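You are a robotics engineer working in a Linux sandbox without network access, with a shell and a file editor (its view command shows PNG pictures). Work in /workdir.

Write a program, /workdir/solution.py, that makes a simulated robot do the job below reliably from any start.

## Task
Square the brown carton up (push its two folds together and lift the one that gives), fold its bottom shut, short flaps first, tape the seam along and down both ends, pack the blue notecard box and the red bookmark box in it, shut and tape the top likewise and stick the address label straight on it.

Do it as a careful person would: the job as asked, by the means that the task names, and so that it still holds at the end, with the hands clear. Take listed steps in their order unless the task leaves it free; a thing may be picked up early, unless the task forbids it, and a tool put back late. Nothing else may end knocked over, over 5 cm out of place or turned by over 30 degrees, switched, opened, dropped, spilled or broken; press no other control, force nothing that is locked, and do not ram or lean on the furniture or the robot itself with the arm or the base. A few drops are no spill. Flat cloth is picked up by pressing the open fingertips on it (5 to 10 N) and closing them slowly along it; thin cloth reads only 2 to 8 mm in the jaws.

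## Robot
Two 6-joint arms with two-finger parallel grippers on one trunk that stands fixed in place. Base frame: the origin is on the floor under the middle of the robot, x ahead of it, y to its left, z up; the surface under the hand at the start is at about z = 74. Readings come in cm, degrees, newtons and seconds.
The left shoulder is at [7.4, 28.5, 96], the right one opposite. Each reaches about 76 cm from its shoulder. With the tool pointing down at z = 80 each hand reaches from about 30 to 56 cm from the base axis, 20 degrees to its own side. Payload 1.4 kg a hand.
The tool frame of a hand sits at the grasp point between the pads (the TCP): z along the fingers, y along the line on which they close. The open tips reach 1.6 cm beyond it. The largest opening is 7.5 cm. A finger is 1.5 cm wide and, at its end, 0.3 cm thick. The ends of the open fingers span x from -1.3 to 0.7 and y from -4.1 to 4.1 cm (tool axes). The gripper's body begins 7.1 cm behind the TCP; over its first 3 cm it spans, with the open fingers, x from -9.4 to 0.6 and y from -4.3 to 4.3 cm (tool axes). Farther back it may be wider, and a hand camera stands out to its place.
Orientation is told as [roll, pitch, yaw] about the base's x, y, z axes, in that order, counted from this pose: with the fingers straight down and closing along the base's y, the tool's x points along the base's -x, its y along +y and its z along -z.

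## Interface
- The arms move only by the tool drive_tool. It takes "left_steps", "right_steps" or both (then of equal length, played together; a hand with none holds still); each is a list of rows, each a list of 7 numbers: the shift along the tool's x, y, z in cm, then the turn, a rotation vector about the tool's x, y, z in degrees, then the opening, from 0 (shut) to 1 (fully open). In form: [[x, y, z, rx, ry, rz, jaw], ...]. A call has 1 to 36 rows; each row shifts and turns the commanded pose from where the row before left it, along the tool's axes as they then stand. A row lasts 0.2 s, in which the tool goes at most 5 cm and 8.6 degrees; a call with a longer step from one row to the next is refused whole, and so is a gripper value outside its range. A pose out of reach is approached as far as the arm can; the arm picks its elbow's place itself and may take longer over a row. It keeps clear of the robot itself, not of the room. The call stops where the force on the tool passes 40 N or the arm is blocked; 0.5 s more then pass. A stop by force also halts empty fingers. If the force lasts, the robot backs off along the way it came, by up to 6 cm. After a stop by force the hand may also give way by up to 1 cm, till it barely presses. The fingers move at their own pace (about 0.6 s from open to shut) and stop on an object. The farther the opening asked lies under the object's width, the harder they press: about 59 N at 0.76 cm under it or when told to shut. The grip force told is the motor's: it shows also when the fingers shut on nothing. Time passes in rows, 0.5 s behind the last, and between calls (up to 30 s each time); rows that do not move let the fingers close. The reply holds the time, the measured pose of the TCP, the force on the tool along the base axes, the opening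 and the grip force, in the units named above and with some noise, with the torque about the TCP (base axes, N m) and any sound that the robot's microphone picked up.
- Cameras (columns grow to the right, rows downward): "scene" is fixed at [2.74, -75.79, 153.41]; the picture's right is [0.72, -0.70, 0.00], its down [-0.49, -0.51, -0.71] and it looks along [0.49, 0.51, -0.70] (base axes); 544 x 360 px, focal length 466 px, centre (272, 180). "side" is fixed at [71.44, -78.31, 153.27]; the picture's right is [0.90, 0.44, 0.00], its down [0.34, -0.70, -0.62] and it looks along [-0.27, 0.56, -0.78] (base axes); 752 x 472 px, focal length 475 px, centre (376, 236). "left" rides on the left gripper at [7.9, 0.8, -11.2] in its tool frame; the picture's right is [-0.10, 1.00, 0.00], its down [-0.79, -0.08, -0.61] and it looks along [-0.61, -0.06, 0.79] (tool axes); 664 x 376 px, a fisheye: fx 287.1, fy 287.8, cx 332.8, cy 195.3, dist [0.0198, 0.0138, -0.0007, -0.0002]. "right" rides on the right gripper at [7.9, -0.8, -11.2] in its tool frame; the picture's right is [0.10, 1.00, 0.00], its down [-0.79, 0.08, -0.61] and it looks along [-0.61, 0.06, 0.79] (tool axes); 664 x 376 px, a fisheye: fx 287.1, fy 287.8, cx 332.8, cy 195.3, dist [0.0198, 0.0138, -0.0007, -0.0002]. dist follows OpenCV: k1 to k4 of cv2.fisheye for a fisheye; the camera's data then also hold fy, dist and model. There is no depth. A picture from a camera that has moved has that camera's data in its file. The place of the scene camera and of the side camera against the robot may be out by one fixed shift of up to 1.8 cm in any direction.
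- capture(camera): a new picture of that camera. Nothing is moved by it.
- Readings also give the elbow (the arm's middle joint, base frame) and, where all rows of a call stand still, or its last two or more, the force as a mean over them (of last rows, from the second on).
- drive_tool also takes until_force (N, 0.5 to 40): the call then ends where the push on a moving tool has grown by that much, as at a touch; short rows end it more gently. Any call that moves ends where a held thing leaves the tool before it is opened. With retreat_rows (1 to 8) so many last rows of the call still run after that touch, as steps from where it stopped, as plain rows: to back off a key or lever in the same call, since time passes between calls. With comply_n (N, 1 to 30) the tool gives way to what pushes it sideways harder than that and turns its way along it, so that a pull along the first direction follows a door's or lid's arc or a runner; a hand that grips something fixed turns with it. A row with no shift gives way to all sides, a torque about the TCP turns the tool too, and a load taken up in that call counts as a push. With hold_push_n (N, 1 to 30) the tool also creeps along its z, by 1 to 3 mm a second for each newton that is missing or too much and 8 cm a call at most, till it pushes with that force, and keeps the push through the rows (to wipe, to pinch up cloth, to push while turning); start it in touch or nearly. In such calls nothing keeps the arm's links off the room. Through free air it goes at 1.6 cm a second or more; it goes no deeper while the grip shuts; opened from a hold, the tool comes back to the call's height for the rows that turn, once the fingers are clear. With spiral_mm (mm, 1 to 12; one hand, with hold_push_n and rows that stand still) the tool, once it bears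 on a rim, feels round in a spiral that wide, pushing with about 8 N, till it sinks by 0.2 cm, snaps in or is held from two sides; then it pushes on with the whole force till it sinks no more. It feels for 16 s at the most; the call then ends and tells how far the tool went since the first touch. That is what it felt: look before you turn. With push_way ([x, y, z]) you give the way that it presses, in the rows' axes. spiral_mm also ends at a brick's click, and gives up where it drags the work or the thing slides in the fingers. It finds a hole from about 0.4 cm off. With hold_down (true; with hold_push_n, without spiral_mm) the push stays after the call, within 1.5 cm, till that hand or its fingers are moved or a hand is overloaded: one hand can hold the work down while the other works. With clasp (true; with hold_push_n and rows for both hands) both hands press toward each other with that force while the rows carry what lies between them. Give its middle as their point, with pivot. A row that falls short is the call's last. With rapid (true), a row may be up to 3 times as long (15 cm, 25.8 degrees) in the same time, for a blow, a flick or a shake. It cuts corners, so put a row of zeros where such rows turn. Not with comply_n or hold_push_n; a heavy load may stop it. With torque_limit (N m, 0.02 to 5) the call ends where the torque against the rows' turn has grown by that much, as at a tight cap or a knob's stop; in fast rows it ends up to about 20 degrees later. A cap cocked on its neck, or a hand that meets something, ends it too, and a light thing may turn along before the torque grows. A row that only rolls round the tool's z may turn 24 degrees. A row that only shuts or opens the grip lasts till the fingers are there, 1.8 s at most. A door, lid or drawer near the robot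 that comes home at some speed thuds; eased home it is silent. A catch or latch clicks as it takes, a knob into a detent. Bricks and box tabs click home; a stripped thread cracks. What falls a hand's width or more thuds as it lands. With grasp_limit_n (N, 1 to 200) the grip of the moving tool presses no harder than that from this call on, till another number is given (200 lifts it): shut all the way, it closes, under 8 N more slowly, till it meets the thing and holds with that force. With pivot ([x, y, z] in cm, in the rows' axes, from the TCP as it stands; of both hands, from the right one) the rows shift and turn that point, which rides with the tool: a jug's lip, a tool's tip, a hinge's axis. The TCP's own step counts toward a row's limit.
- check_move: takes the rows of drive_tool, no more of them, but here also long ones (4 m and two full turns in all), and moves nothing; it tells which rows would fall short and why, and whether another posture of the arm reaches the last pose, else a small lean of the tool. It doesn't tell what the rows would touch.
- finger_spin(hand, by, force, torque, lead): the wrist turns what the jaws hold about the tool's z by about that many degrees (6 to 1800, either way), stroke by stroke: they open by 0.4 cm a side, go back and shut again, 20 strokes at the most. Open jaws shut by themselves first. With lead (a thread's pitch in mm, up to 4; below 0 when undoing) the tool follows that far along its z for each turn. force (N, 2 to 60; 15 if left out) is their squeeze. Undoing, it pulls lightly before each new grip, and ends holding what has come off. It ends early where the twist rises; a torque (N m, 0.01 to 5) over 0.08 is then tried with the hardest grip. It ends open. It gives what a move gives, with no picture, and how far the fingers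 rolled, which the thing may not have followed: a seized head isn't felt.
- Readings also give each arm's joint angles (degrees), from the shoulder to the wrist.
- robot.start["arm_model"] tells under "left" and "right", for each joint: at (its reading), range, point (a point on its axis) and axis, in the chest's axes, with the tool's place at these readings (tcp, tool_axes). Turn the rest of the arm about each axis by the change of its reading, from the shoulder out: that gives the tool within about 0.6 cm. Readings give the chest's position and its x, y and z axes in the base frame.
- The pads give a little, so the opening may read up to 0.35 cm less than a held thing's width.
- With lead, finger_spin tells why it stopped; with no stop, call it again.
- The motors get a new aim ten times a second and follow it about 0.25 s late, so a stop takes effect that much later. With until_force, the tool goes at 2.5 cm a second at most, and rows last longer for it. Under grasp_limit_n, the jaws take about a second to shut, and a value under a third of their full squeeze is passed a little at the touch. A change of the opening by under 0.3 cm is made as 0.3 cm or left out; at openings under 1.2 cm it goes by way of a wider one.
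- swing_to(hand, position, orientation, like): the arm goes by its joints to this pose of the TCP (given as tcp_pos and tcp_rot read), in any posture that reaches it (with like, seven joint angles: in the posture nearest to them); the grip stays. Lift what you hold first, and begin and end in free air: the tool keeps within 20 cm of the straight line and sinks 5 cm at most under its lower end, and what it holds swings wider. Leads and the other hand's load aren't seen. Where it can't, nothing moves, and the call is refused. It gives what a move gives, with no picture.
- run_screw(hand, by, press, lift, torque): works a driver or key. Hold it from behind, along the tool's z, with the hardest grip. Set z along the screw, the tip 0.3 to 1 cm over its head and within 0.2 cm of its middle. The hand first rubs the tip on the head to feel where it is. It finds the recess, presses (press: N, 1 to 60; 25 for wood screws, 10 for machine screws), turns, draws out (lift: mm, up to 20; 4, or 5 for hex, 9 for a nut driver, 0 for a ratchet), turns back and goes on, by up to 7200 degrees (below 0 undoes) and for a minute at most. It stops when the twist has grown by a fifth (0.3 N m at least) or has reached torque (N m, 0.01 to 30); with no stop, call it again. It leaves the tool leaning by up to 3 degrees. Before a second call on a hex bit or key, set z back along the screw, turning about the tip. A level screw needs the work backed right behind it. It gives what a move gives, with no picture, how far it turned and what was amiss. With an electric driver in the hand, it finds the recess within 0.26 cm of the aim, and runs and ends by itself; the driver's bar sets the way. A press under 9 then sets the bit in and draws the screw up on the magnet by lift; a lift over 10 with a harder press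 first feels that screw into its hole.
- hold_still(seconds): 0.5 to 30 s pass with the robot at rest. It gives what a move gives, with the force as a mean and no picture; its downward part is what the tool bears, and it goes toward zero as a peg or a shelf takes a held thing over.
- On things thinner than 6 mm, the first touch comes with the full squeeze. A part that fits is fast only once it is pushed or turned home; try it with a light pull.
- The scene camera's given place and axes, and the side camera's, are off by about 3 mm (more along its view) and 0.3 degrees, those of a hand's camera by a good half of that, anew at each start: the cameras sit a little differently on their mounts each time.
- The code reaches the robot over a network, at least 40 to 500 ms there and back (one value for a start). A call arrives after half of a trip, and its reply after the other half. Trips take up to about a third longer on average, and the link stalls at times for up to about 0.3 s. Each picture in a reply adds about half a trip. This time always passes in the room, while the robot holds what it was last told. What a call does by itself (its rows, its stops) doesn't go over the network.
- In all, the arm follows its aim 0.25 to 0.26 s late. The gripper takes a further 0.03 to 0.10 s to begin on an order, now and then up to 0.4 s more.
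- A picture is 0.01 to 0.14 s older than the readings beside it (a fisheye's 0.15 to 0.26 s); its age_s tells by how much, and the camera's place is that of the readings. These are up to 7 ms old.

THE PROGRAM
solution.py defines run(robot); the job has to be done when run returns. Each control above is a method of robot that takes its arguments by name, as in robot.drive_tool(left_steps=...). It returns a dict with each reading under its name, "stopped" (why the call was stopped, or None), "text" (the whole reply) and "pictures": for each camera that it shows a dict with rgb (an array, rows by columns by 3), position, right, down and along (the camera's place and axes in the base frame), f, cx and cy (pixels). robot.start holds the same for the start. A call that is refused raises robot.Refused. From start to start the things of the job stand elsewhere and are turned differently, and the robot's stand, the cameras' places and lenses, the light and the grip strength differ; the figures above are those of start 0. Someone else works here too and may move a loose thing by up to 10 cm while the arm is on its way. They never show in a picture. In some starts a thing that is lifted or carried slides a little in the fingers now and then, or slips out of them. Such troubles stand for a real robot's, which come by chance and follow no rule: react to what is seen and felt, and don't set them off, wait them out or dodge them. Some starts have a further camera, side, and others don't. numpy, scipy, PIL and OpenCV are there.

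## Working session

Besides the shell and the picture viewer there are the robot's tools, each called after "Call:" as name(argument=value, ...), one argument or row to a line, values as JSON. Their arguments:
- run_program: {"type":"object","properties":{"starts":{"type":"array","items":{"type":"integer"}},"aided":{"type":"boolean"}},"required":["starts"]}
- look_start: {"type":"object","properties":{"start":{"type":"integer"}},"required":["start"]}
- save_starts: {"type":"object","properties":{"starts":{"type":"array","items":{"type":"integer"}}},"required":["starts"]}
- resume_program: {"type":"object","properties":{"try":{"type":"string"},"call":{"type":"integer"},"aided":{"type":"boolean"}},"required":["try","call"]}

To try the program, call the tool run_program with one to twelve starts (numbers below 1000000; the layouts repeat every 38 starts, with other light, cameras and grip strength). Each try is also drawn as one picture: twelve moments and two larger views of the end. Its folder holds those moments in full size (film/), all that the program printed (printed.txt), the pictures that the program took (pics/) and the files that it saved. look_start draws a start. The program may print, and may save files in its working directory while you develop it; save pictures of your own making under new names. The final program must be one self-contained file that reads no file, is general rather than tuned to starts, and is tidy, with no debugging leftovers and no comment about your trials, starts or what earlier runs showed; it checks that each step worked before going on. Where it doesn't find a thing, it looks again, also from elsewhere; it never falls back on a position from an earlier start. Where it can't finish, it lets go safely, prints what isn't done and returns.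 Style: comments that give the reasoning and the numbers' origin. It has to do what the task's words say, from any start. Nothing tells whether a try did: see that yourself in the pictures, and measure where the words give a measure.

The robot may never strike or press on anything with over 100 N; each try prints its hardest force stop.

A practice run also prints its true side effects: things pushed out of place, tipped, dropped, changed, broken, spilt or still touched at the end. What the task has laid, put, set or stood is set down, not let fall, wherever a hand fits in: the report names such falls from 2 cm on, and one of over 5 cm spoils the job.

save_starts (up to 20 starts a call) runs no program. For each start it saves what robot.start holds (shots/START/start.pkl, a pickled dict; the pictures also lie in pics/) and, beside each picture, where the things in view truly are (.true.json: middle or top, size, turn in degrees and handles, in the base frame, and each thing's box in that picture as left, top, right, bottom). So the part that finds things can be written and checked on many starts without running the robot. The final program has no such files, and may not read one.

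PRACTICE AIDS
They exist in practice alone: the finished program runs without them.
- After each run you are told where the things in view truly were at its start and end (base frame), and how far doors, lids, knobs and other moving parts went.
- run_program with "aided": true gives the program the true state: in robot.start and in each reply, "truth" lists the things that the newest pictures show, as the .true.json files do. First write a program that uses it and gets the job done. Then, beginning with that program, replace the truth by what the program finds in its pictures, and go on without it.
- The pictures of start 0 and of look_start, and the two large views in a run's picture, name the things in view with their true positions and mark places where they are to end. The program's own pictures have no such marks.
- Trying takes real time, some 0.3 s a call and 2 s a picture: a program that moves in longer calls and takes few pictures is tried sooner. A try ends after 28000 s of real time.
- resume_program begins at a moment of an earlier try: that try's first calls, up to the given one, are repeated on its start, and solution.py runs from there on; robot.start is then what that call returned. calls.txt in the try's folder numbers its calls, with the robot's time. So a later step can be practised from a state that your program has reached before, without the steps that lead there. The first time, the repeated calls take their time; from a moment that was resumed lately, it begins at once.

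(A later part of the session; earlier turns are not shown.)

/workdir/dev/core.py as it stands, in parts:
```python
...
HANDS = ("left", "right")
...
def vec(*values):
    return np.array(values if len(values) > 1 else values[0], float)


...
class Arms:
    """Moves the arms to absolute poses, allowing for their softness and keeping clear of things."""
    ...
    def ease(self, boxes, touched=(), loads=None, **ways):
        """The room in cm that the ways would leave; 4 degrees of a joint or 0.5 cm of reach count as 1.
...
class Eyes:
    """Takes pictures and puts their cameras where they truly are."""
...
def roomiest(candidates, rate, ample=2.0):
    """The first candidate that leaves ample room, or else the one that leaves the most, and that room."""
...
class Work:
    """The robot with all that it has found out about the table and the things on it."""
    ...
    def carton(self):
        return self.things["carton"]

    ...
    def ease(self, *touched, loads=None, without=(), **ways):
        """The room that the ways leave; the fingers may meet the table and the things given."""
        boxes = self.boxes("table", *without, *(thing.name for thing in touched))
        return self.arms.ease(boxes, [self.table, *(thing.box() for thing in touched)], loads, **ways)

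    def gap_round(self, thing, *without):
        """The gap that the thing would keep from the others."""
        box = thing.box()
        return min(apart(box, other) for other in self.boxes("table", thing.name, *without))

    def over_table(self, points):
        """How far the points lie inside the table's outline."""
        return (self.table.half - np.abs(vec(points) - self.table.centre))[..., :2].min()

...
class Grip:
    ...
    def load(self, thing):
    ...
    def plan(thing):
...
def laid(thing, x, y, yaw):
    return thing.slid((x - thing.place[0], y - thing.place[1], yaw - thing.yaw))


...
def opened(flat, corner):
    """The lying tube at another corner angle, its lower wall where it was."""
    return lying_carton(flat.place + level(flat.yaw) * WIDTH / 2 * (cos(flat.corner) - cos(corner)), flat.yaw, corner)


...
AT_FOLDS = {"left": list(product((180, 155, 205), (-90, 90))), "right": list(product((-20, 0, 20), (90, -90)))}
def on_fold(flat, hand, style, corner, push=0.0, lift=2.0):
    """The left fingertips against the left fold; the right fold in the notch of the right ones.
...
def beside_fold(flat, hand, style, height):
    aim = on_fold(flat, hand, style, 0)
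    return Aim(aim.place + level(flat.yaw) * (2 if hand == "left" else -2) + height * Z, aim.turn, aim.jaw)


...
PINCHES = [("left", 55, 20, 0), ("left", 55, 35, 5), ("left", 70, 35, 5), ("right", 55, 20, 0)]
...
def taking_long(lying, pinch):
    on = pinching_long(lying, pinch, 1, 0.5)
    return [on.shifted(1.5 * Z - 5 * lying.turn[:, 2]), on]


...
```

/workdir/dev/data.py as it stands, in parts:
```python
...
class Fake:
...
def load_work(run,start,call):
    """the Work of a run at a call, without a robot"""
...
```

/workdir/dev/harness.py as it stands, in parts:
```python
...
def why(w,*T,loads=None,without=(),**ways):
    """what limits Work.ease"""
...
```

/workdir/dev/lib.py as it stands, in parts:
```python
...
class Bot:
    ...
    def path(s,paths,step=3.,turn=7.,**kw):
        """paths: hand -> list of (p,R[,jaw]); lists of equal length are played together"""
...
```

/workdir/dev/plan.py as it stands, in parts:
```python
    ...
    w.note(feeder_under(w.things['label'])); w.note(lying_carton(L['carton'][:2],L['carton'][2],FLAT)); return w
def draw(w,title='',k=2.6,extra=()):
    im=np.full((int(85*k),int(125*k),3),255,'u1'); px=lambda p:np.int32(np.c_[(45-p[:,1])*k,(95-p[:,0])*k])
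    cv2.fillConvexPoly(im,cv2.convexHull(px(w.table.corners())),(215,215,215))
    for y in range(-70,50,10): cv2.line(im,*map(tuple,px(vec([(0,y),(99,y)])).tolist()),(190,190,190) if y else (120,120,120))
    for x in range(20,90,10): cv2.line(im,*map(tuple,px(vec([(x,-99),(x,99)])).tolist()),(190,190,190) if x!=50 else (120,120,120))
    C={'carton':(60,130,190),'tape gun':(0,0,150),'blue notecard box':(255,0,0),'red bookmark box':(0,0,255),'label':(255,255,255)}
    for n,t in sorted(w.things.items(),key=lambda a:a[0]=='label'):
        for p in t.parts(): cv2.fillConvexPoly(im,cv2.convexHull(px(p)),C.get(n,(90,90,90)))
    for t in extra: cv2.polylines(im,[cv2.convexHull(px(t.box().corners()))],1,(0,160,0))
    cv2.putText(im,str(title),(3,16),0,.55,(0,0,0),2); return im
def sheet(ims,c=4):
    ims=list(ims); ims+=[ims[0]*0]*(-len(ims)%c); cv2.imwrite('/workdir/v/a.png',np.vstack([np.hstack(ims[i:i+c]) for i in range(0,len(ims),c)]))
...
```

View /workdir/v/a.png

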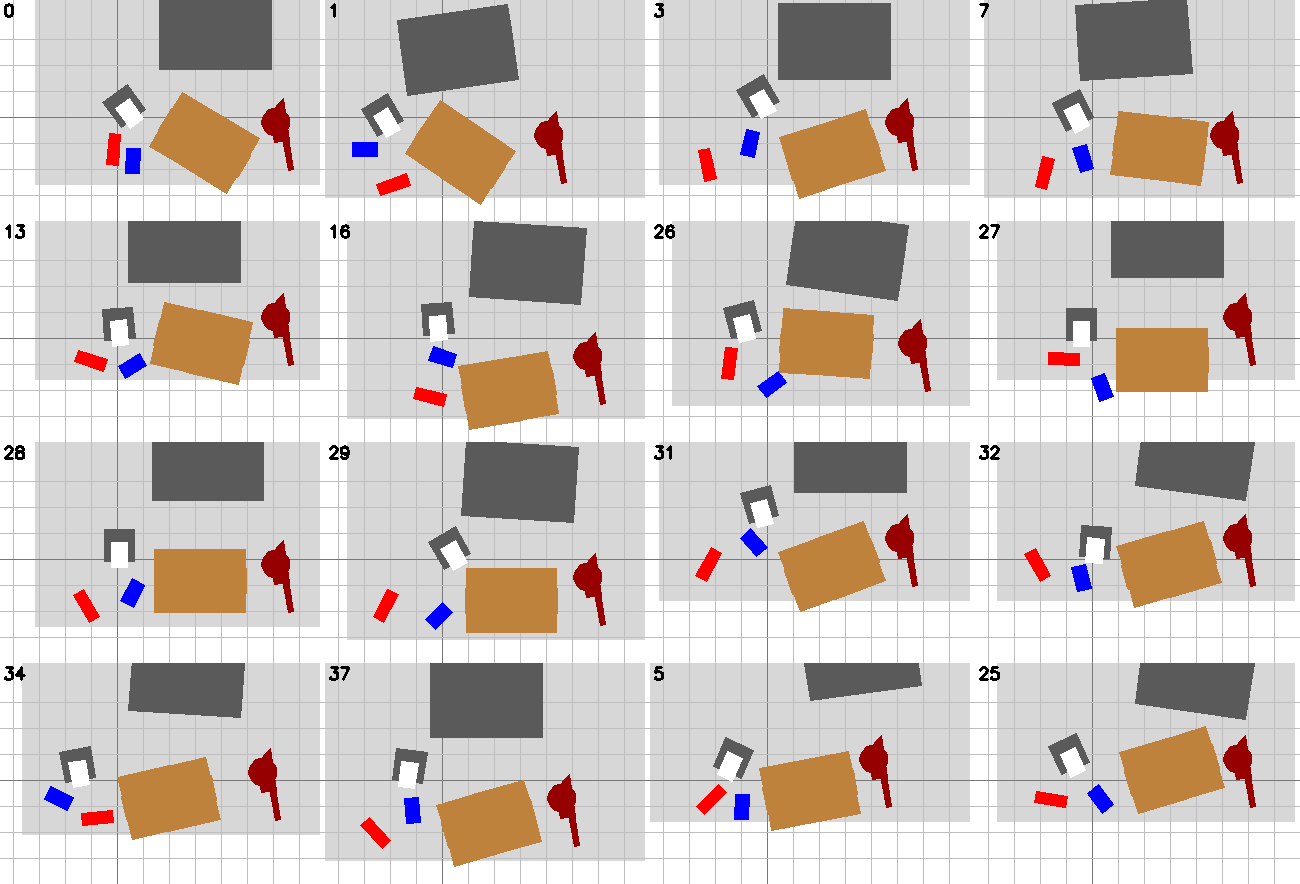

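```bash
cd /workdir && ls shots/27 shots/27/pics; python3 - <<'E'
import json,glob,cv2,numpy as np
for f in glob.glob('shots/27/pics/*side.true.json')+glob.glob('shots/27/pics/*scene.true.json')[:1]:
    d=json.load(open(f)); d=d if isinstance(d,list) else d.get('things',d)
    for t in d:
        if 'carton' not in t['name']: print({k:v for k,v in t.items() if k!='box'})
    break
ims=[cv2.resize(cv2.imread(glob.glob(f'shots/{n}/pics/*scene.png')[0]),(544,360)) for n in(27,32,13,29)]
cv2.imwrite('v/a.png',np.vstack([np.hstack(ims[:2]),np.hstack(ims[2:])]))
E
cat src/80_label.py
```

```text
shots/27:
pics
start.pkl

shots/27/pics:
000_left.json
000_left.png
000_left.true.json
000_right.json
000_right.png
000_right.true.json
000_scene.json
000_scene.png
000_scene.true.json
000_side.json
000_side.png
000_side.true.json
{'name': 'blue notecard box', 'centre': [30.9, -3.9, 75.6], 'size': [5.4, 9.6, 3.2], 'yaw': 110.0, 'tilt': 0, 'foot_top_z': [74.0, 77.2]}
{'name': 'red bookmark box', 'centre': [41.9, 10.7, 75.3], 'size': [4.6, 12.0, 2.6], 'yaw': 179.0, 'tilt': 0, 'foot_top_z': [74.0, 76.6]}
{'name': 'address label', 'centre': [51.7, 4.0, 81.5], 'size': [6.4, 9.6, 0.0], 'yaw': -90.0, 'tilt': 0, 'foot_top_z': [81.4, 81.6]}
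{'name': 'teal stream sample card', 'centre': [45.1, 63.2, 75.7], 'size': [4.8, 17.0, 0.3], 'yaw': -89.0, 'tilt': 0, 'foot_top_z': [75.6, 75.9]}
{'name': 'pink blossom sample card', 'centre': [45.1, 71.0, 75.7], 'size': [4.8, 17.0, 0.3], 'yaw': -90.0, 'tilt': 0, 'foot_top_z': [75.6, 75.9]}
{'name': 'red tape gun', 'centre': [44.5, -57.6, 76.9], 'size': [30.7, 12.5, 5.8], 'yaw': 10.0, 'tilt': 0, 'foot_top_z': [74.0, 79.8], 'handles': [[35.6, -60.9, 76.9]]}


# ---------------------------------------------------------------- the label

# The label sticks 2.3 cm out of its feeder; the fingertips take this much of that.
BITE = 1.4
# Ways to pinch it: how steeply the fingers come down, their slant in its plane, and the roll.
AT_LABEL = list(product((35, 45), (-25, 0, -50, -70, 25), (90, -90)))
# As the leaflet shows it: the label's middle lies this far from the seam, on the near flap.
BESIDE_SEAM = 3.5


def label_from(end, towards, pitch):
    """The label with its held end at a point, running towards a heading and dipping by the pitch."""
    turn = turned(Z * (towards - 90)) @ turned(-X * pitch)
    return replace(LABEL, place=end + turn[:, 1] * LABEL.size[1] / 2, turn=turn)


def held_end(label):
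    return label.place - label.turn[:, 1] * LABEL.size[1] / 2


def label_grip(style):
    turn = pointing(90 + style[1], 90, style[2])
    return Grip((BITE - LABEL.size[1] / 2) * Y - turn @ TIP, turn, 0.4, 0)


def peeling(label, style):
    """Aims for: before the label and astride it; pinching it and peeling it up off the feeder.

    Its first 3.2 cm bend up into line with the fingers, so the hand rises as they shut.
    """
    grip, pitch, towards = label_grip(style), style[0], wrap(label.yaw + 90, 180)
    end = label.place - LABEL.size[1] / 2 * level(towards)
    steps = ((BITE * sin(pitch), 0), (3.2 * sin(pitch), 3.2 - 3.2 * cos(pitch)), (4, 0.8), (7, 2), (12, 2))
    astride, *lifted = (grip.aim(label_from(end + up * Z + ahead * level(towards), towards, pitch))
                        for up, ahead in steps)
    astride.jaw = grip.opening
    return [astride.shifted(-4 * level(towards + style[1])), astride], lifted


def sticking(carton, grip, up, jaw=0):
    """The label's held end that far over its place."""
    end = top_of(carton) + carton.turn @ vec(LABEL.size[1] / 2, BESIDE_SEAM, up)
    return grip.aim(label_from(end, carton.yaw + 180, 35), jaw)


def dabbing(carton, slant, along, across=0.0, force=0.0, up=0.0):
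    """The right fingertips, 3 cm apart, on the label."""
    point = top_of(carton) + carton.turn @ vec(along, BESIDE_SEAM + across, up)
    return tips_at(point, pointing(carton.yaw + slant, 30), 0.4, -force * Z)


def label_style(work):
    """The best ways for the left hand to take the label and the right one to press it on, and the room left."""
    carton, label = work.carton, work.things[LABEL.name]

    def rate(choice):
        style, slant = choice
        return least((lambda: work.ease(work.things[FEEDER.name], label, left=chain(*peeling(label, style))),
                      lambda: work.ease(carton, left=[sticking(carton, label_grip(style), up) for up in (12, 2)],
                                        right=dabbing(carton, slant, -3))))

    return roomiest(product(AT_LABEL, (-20, -40)), rate)


def label_in_hand(work, grip):
    """The grip as the cameras show it. The label may have turned between the pads, and it droops a little."""
    tool = work.arms.measured("left")
    held = grip.held(LABEL, tool)

    def bent(change):
        turn = held.turn @ turned(Z * change[2]) @ turned(-X * (6 + change[3]))
        return replace(held, place=held_end(held) + held.turn @ (*change[:2], 0) + turn[:, 1] * LABEL.size[1] / 2, turn=turn)

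    views = work.look_at("right", held.place, 25, facing=held.turn[:, 2]) + work.picture(*work.eyes.fixed)
    found = work.fit(held, views, bent, (0.4, 0.4, 3, 4))
    check(found, "the label is not in the left hand")
    turn = axes(held.turn[:, 2], found.turn[:, 0])
    return grip.showing(replace(held, place=held_end(found) + turn[:, 1] * LABEL.size[1] / 2, turn=turn), tool)


def stick_label(work):
    arms = work.arms
    label = work.things[LABEL.name]
    work.note(feeder_under(work.find(label, work.look_at("left", label.place, 25) + work.picture(*work.eyes.fixed))))
    if label_style(work)[1] < 0.8:
        slide(work, "take the label", product(work.edge + np.arange(8, 28, 3), range(-34, -8, 4), (128, 115, 100)),
              lambda carton: label_style(work.supposing(carton))[1])
    carton, ((style, slant), room) = work.carton, label_style(work)
    check(room > -1, "there is no room to take the label")
    (before, astride), (pinched, *lifted) = peeling(work.things[LABEL.name], style)
    work.rest("right")
    work.travel(left=before)
    arms.move(step=1, left=astride)
    arms.move(step=0.4, left=pinched)
    arms.move(step=1, left=lifted)
    # It hangs 7 cm below the fingers and its glue must touch nothing on the way.
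    grip = label_grip(style)
    arms.load["left"] = replace(grip.load(LABEL), weight=0)
    carry(work, "left", LABEL.name, [lifted[-1].towards(sticking(carton, grip, 14), k) for k in np.linspace(0, 1, 12)])
    arms.load["left"] = Load()
    grip = label_in_hand(work, grip)
    del work.things[LABEL.name]
    # The far end lands first and is pressed on; the held end then slides off the lower finger.
    arms.move(step=1, left=sticking(carton, grip, 3))
    work.travel(right=dabbing(carton, slant, -3, up=5))
    arms.move(step=1, right=[dabbing(carton, slant, -3, force=force) for force in (0, 6)])
    arms.move(step=1, left=sticking(carton, grip, 2))
    arms.grip("left", 0.25)
    arms.move(step=1, left=sticking(carton, grip, 3.2, 0.25).shifted(4 * level(carton.yaw)))
    work.rest("left")
    # The pads grip so well that a wipe would drag the carton along, so the label is dabbed down.
    for along in np.linspace(-3.8, 3.8, 6):
        arms.move(step=1, right=replace(arms.aim["right"], force=np.zeros(3)).shifted(1.5 * Z))
        arms.move(step=1, right=[dabbing(carton, slant, along, up=1.5), dabbing(carton, slant, along, force=6)])
    arms.move(right=dabbing(carton, slant, 3.8, up=6))


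def check_label(work):
    carton = work.inspect()
    label = label_from(top_of(carton) + carton.turn @ vec(LABEL.size[1] / 2, BESIDE_SEAM, 0), carton.yaw + 180, 0)
    views = work.look_at("right", label.place, 22)
    found = best_fit([Sight(view, label.place, 9, "white", work.table) for view in views], label.slid, vec(1, 1, 4))
    print("label", found.place - label.place, wrap(found.yaw - label.yaw))
```

View /workdir/v/a.png

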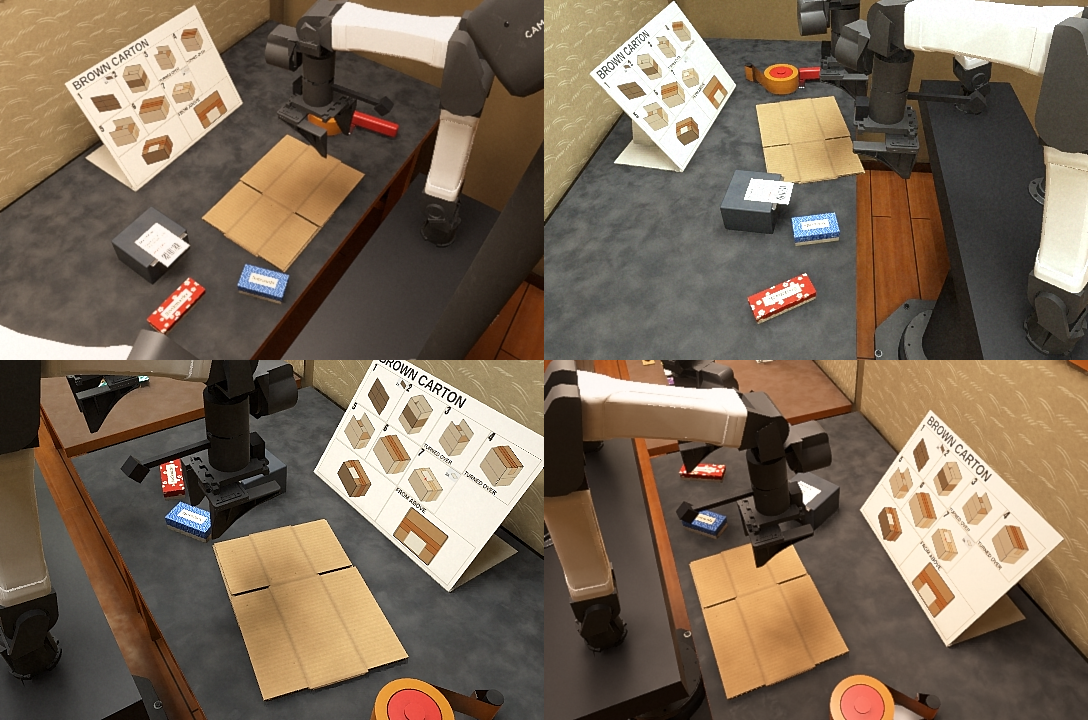

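```bash
cd /workdir && python3 - <<'E'
import json,glob,pickle,numpy as np
L=pickle.load(open('dev/layouts.pkl','rb'))
N={'gun':'red tape gun','blue':'blue notecard box','red':'red bookmark box','label':'address label'}
for n in range(38):
    T={}
    for f in glob.glob(f'shots/{n}/pics/*.true.json'):
        d=json.load(open(f)); d=d if isinstance(d,list) else d.get('things',d)
        T.update({t['name']:t for t in d})
    o=[]
    for k,name in N.items():
        if name not in T: o.append(k+' missing')
        elif np.linalg.norm(np.array(T[name]['centre'][:2])-L[n][k][:2])>1: o.append(f"{k} {T[name]['centre'][:2]} vs {np.round(L[n][k][:2])}")
    if o: print(n,o,L[n]['edge'])
E
grep -l layouts.pkl dev/*.py /tmp/*.py x/*.py; ls runs | wc -l; ls -d runs/*/states.pkl | sed 's/.*start//;s/\/.*//' | sort -nu | tr '\n' ' '
```

```text
0 ['gun missing'] 24.0
1 ['gun missing'] 19.0
2 ['gun missing'] 24.0
3 ['gun missing'] 24.0
4 ['gun missing'] 24.0
5 ['gun missing'] 34.0
6 ['gun missing'] 29.0
7 ['gun missing'] 19.0
8 ['gun missing'] 19.0
9 ['gun missing'] 29.0
10 ['gun missing'] 29.0
11 ['gun missing'] 29.0
12 ['gun missing'] 34.0
13 ['gun missing'] 34.0
15 ['gun missing'] 29.0
16 ['gun missing'] 19.0
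19 ['gun missing'] 29.0
20 ['gun missing'] 29.0
21 ['gun missing'] 34.0
22 ['gun missing'] 24.0
23 ['gun missing'] 29.0
24 ['gun missing'] 34.0
25 ['gun missing'] 34.0
26 ['gun missing'] 24.0
27 ['gun [44.5, -57.6] vs [ 54. -58.]'] 34.0
28 ['gun missing'] 24.0
29 ['gun missing'] 19.0
31 ['gun missing'] 34.0
32 ['gun missing'] 34.0
33 ['gun missing'] 29.0
34 ['gun missing'] 29.0
35 ['gun missing'] 29.0
36 ['gun missing'] 24.0
37 ['gun missing'] 19.0
dev/lay.py
dev/mock.py
dev/plan.py
/tmp/lay.py
/tmp/w1.py
116
0 2 5 6 8 17 18 33 
```

```bash
cd /workdir && python3 - <<'E'
import pickle,numpy as np
L=pickle.load(open('dev/layouts.pkl','rb')); L[27]['edge']=24.; L[27]['gun']=np.array([44.5,-57.6,10]); pickle.dump(L,open('dev/layouts.pkl','wb'))
E
python3 - <<'E'
import re
s=open('/workdir/dev/mock.py').read()
s=s.replace("    say=[","    pickle.dump(G['state'](G['W']),open(f'/tmp/mock/last{n}.pkl','wb')) if 'W' in G else None\n    say=[")
open('/workdir/dev/mock.py','w').write(s)
s=open('/workdir/dev/plan.py').read()
s=s.replace("def draw(","""H=dict(vars(__import__('core'))); exec(open('/workdir/dev/harness.py').read(),H); why=H['why']
def last(n):
    w=Work.__new__(Work); w.arms=Arms(Fake(0)); w.eyes=Eyes.__new__(Eyes)
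    for o,d in zip((w,w.arms,w.eyes),H['thaw'](pickle.load(open(f'/tmp/mock/last{n}.pkl','rb')))): o.__dict__.update(d)
    return w
def draw(""")
open('/workdir/dev/plan.py','w').write(s)
E
python3 dev/mock.py 1 37 31 34 | cut -c1-200
cat > /tmp/a.py <<'E'
import sys; sys.path.insert(0,'/workdir/dev')
from plan import *
W=[last(1),last(37),load_work(92,0,299),load_work(92,0,560)]
for w in W:
    print('flat',w.carton.place,w.carton.yaw,'edge',w.edge)
    def parts(flat):
        tube=opened(flat,80); o=[w.gap_round(flat)+1.5,w.over_table(flat.place)-4]
        if min(o)<0: return o+[-9]*3
        o+=[roomiest(AT_FOLDS[h],partial(ease_at_fold,w,flat,h),3)[1] for h in HANDS]
        return o+[roomiest(PINCHES,lambda p:w.ease(tube,**{p[0]:taking_long(tube,p)}),3)[1]]
    print(' now',vec(parts(w.carton)))
    R=[(min(p),s,p) for s in product(w.edge+np.arange(8,30,2.5),range(-40,-8,3),range(60,125,10)) for p in [parts(laid(w.carton,*s))]]
    R.sort(key=lambda r:-r[0]); print(' n>1.5',sum(r[0]>1.5 for r in R))
    for r in R[:3]: print('  ',vec(r[1]),vec(r[2]))
sheet(draw(w,k) for k,w in enumerate(W))
E
python3 /tmp/a.py
```

```text
1 ok 43c 330r 24p 2s Not done 3 squaring the carton up: there is no room to square the carton up #43
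37 ok 53c 380r 30p 24s Not done 3 squaring the carton up: there is no room to square the carton up #53
31 ok 12c 108r 6p 1s Not done 2 making room: there is no room to move the blue notecard box #12
34 ok 12c 109r 6p 1s Not done 2 making room: there is no room to move the red bookmark box #12
flat [ 39.5  -16.    74.61] 56.0 edge 19.0
 now [ 3.07 16.5  -5.31  1.41  3.13]
 n>1.5 20
   [ 39.5 -16.   60. ] [ 3.39 16.5   3.35  3.01  3.13]
   [ 37. -16.  70.] [ 6.55 14.    3.52  3.15  2.98]
   [ 39.5 -16.   70. ] [ 4.55 16.5   3.45  2.79  3.78]
flat [ 47.   -16.    74.61] 106.0 edge 19.0
 now [ 3.79 24.    4.34 -5.84  4.19]
 n>1.5 6
   [ 47. -16. 100.] [ 4.31 24.    2.69  3.87  4.79]
   [ 47. -19. 100.] [ 5.03 24.    2.58  2.4   4.79]
   [ 44.5 -16.  100. ] [ 4.66 21.5   3.68  1.77  3.16]
flat [ 40.37 -33.67  74.61] 59.07441093525615 edge 23.666666666666686
 now [ 0.27 12.71 -5.28 -1.91  3.13]
 n>1.5 0
   [ 34.17 -22.    70.  ] [1.54 6.5  0.36 1.84 2.98]
   [ 31.67 -25.    70.  ] [5.32 4.   0.92 0.29 1.42]
   [ 31.67 -22.    70.  ] [3.57 4.   1.27 0.29 1.42]
flat [ 34.17 -22.    74.61] 65.06136037836353 edge 23.666666666666686
 now [ 1.63  6.5  -1.55  0.81  3.68]
 n>1.5 0
   [ 34.17 -22.    70.  ] [1.54 6.5  0.36 1.84 2.98]
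   [ 31.67 -25.    70.  ] [5.32 4.   0.92 0.29 1.42]
   [ 31.67 -22.    70.  ] [3.57 4.   1.27 0.29 1.42]
```

View /workdir/v/a.png

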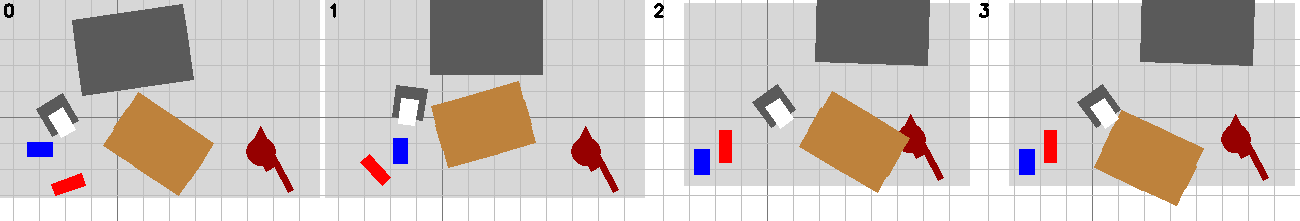

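```bash
cd /workdir && cat > /tmp/a.py <<'E'
import sys; sys.path.insert(0,'/workdir/dev')
from plan import *
w=load_work(92,0,560)
def way(flat,hand,style):
    return [beside_fold(flat, hand, style, height) for height in (0, 5)]+[on_fold(flat, hand, style, corner) for corner in ((45, 90, 115, 140) if hand == "right" else ())]
for s in [(34,-22,70),(33,-22,80),(33,-25,90),(36,-28,90),(40,-31,90),(42,-30,100),(42,-29,110),(30,-18,90)]:
    flat=laid(w.carton,*s); o=f'{s} gap{w.gap_round(flat):.1f}'
    for h in HANDS:
        st,r=roomiest(AT_FOLDS[h],partial(ease_at_fold,w,flat,h),9); o+=f' | {st} {r:.1f} '+why(w,flat,**{h:way(flat,h,st)})
    print(o)
E
python3 /tmp/a.py
```

```text
(34, -22, 70) gap0.2 | (205, -90) 0.5 lb29-label f@0:0.5 lb18-label@0:2.1 | (20, 90) 1.9 rb18-tape gu@0:1.9 rb17-trunk@0:3.3
(33, -22, 80) gap1.3 | (205, -90) 3.7 lb18-label f@0:3.7 lb19-red boo@0:6.2 | (20, 90) 0.7 rb18-tape gu@0:0.7 rJ4=76@2:2.9
(33, -25, 90) gap3.7 | (205, 90) 5.6 lb18-trunk@0:5.6 lJ6=94@1:6.0 | (-20, 90) -0.8 rb18-tape gu@0:-0.8 rb17-trunk@0:6.5
(36, -28, 90) gap-0.4 | (205, 90) 5.7 lJ6=95@1:5.7 lb17-label f@0:6.1 | (0, 90) -1.9 rb28-tape gu@0:-1.9 rJ4=85@2:0.9
(40, -31, 90) gap-1.2 | (205, 90) 2.9 lb17-label f@0:2.9 lb17-label@0:4.2 | (-20, 90) -3.7 rb26-tape gu@0:-3.7 rJ4=77@1:2.7
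(42, -30, 100) gap-1.2 | (205, 90) 5.0 lb17-label f@0:5.0 lb17-label@0:6.5 | (-20, 90) -8.3 rb26-tape gu@0:-3.7 rJ4=101@1:-3.3
(42, -29, 110) gap-0.4 | (205, 90) 6.8 lb14-trunk@0:6.8 lb18~table@0:7.3 | (-20, 90) -10.6 rJ4=110@2:-5.6 rb27-tape gu@0:-3.7
(30, -18, 90) gap3.8 | (155, -90) 5.1 lb23-red boo@0:5.1 lb18-label f@0:6.5 | (0, 90) 2.9 rb10-tape gu@0:2.9 rb17-trunk@0:4.6
```

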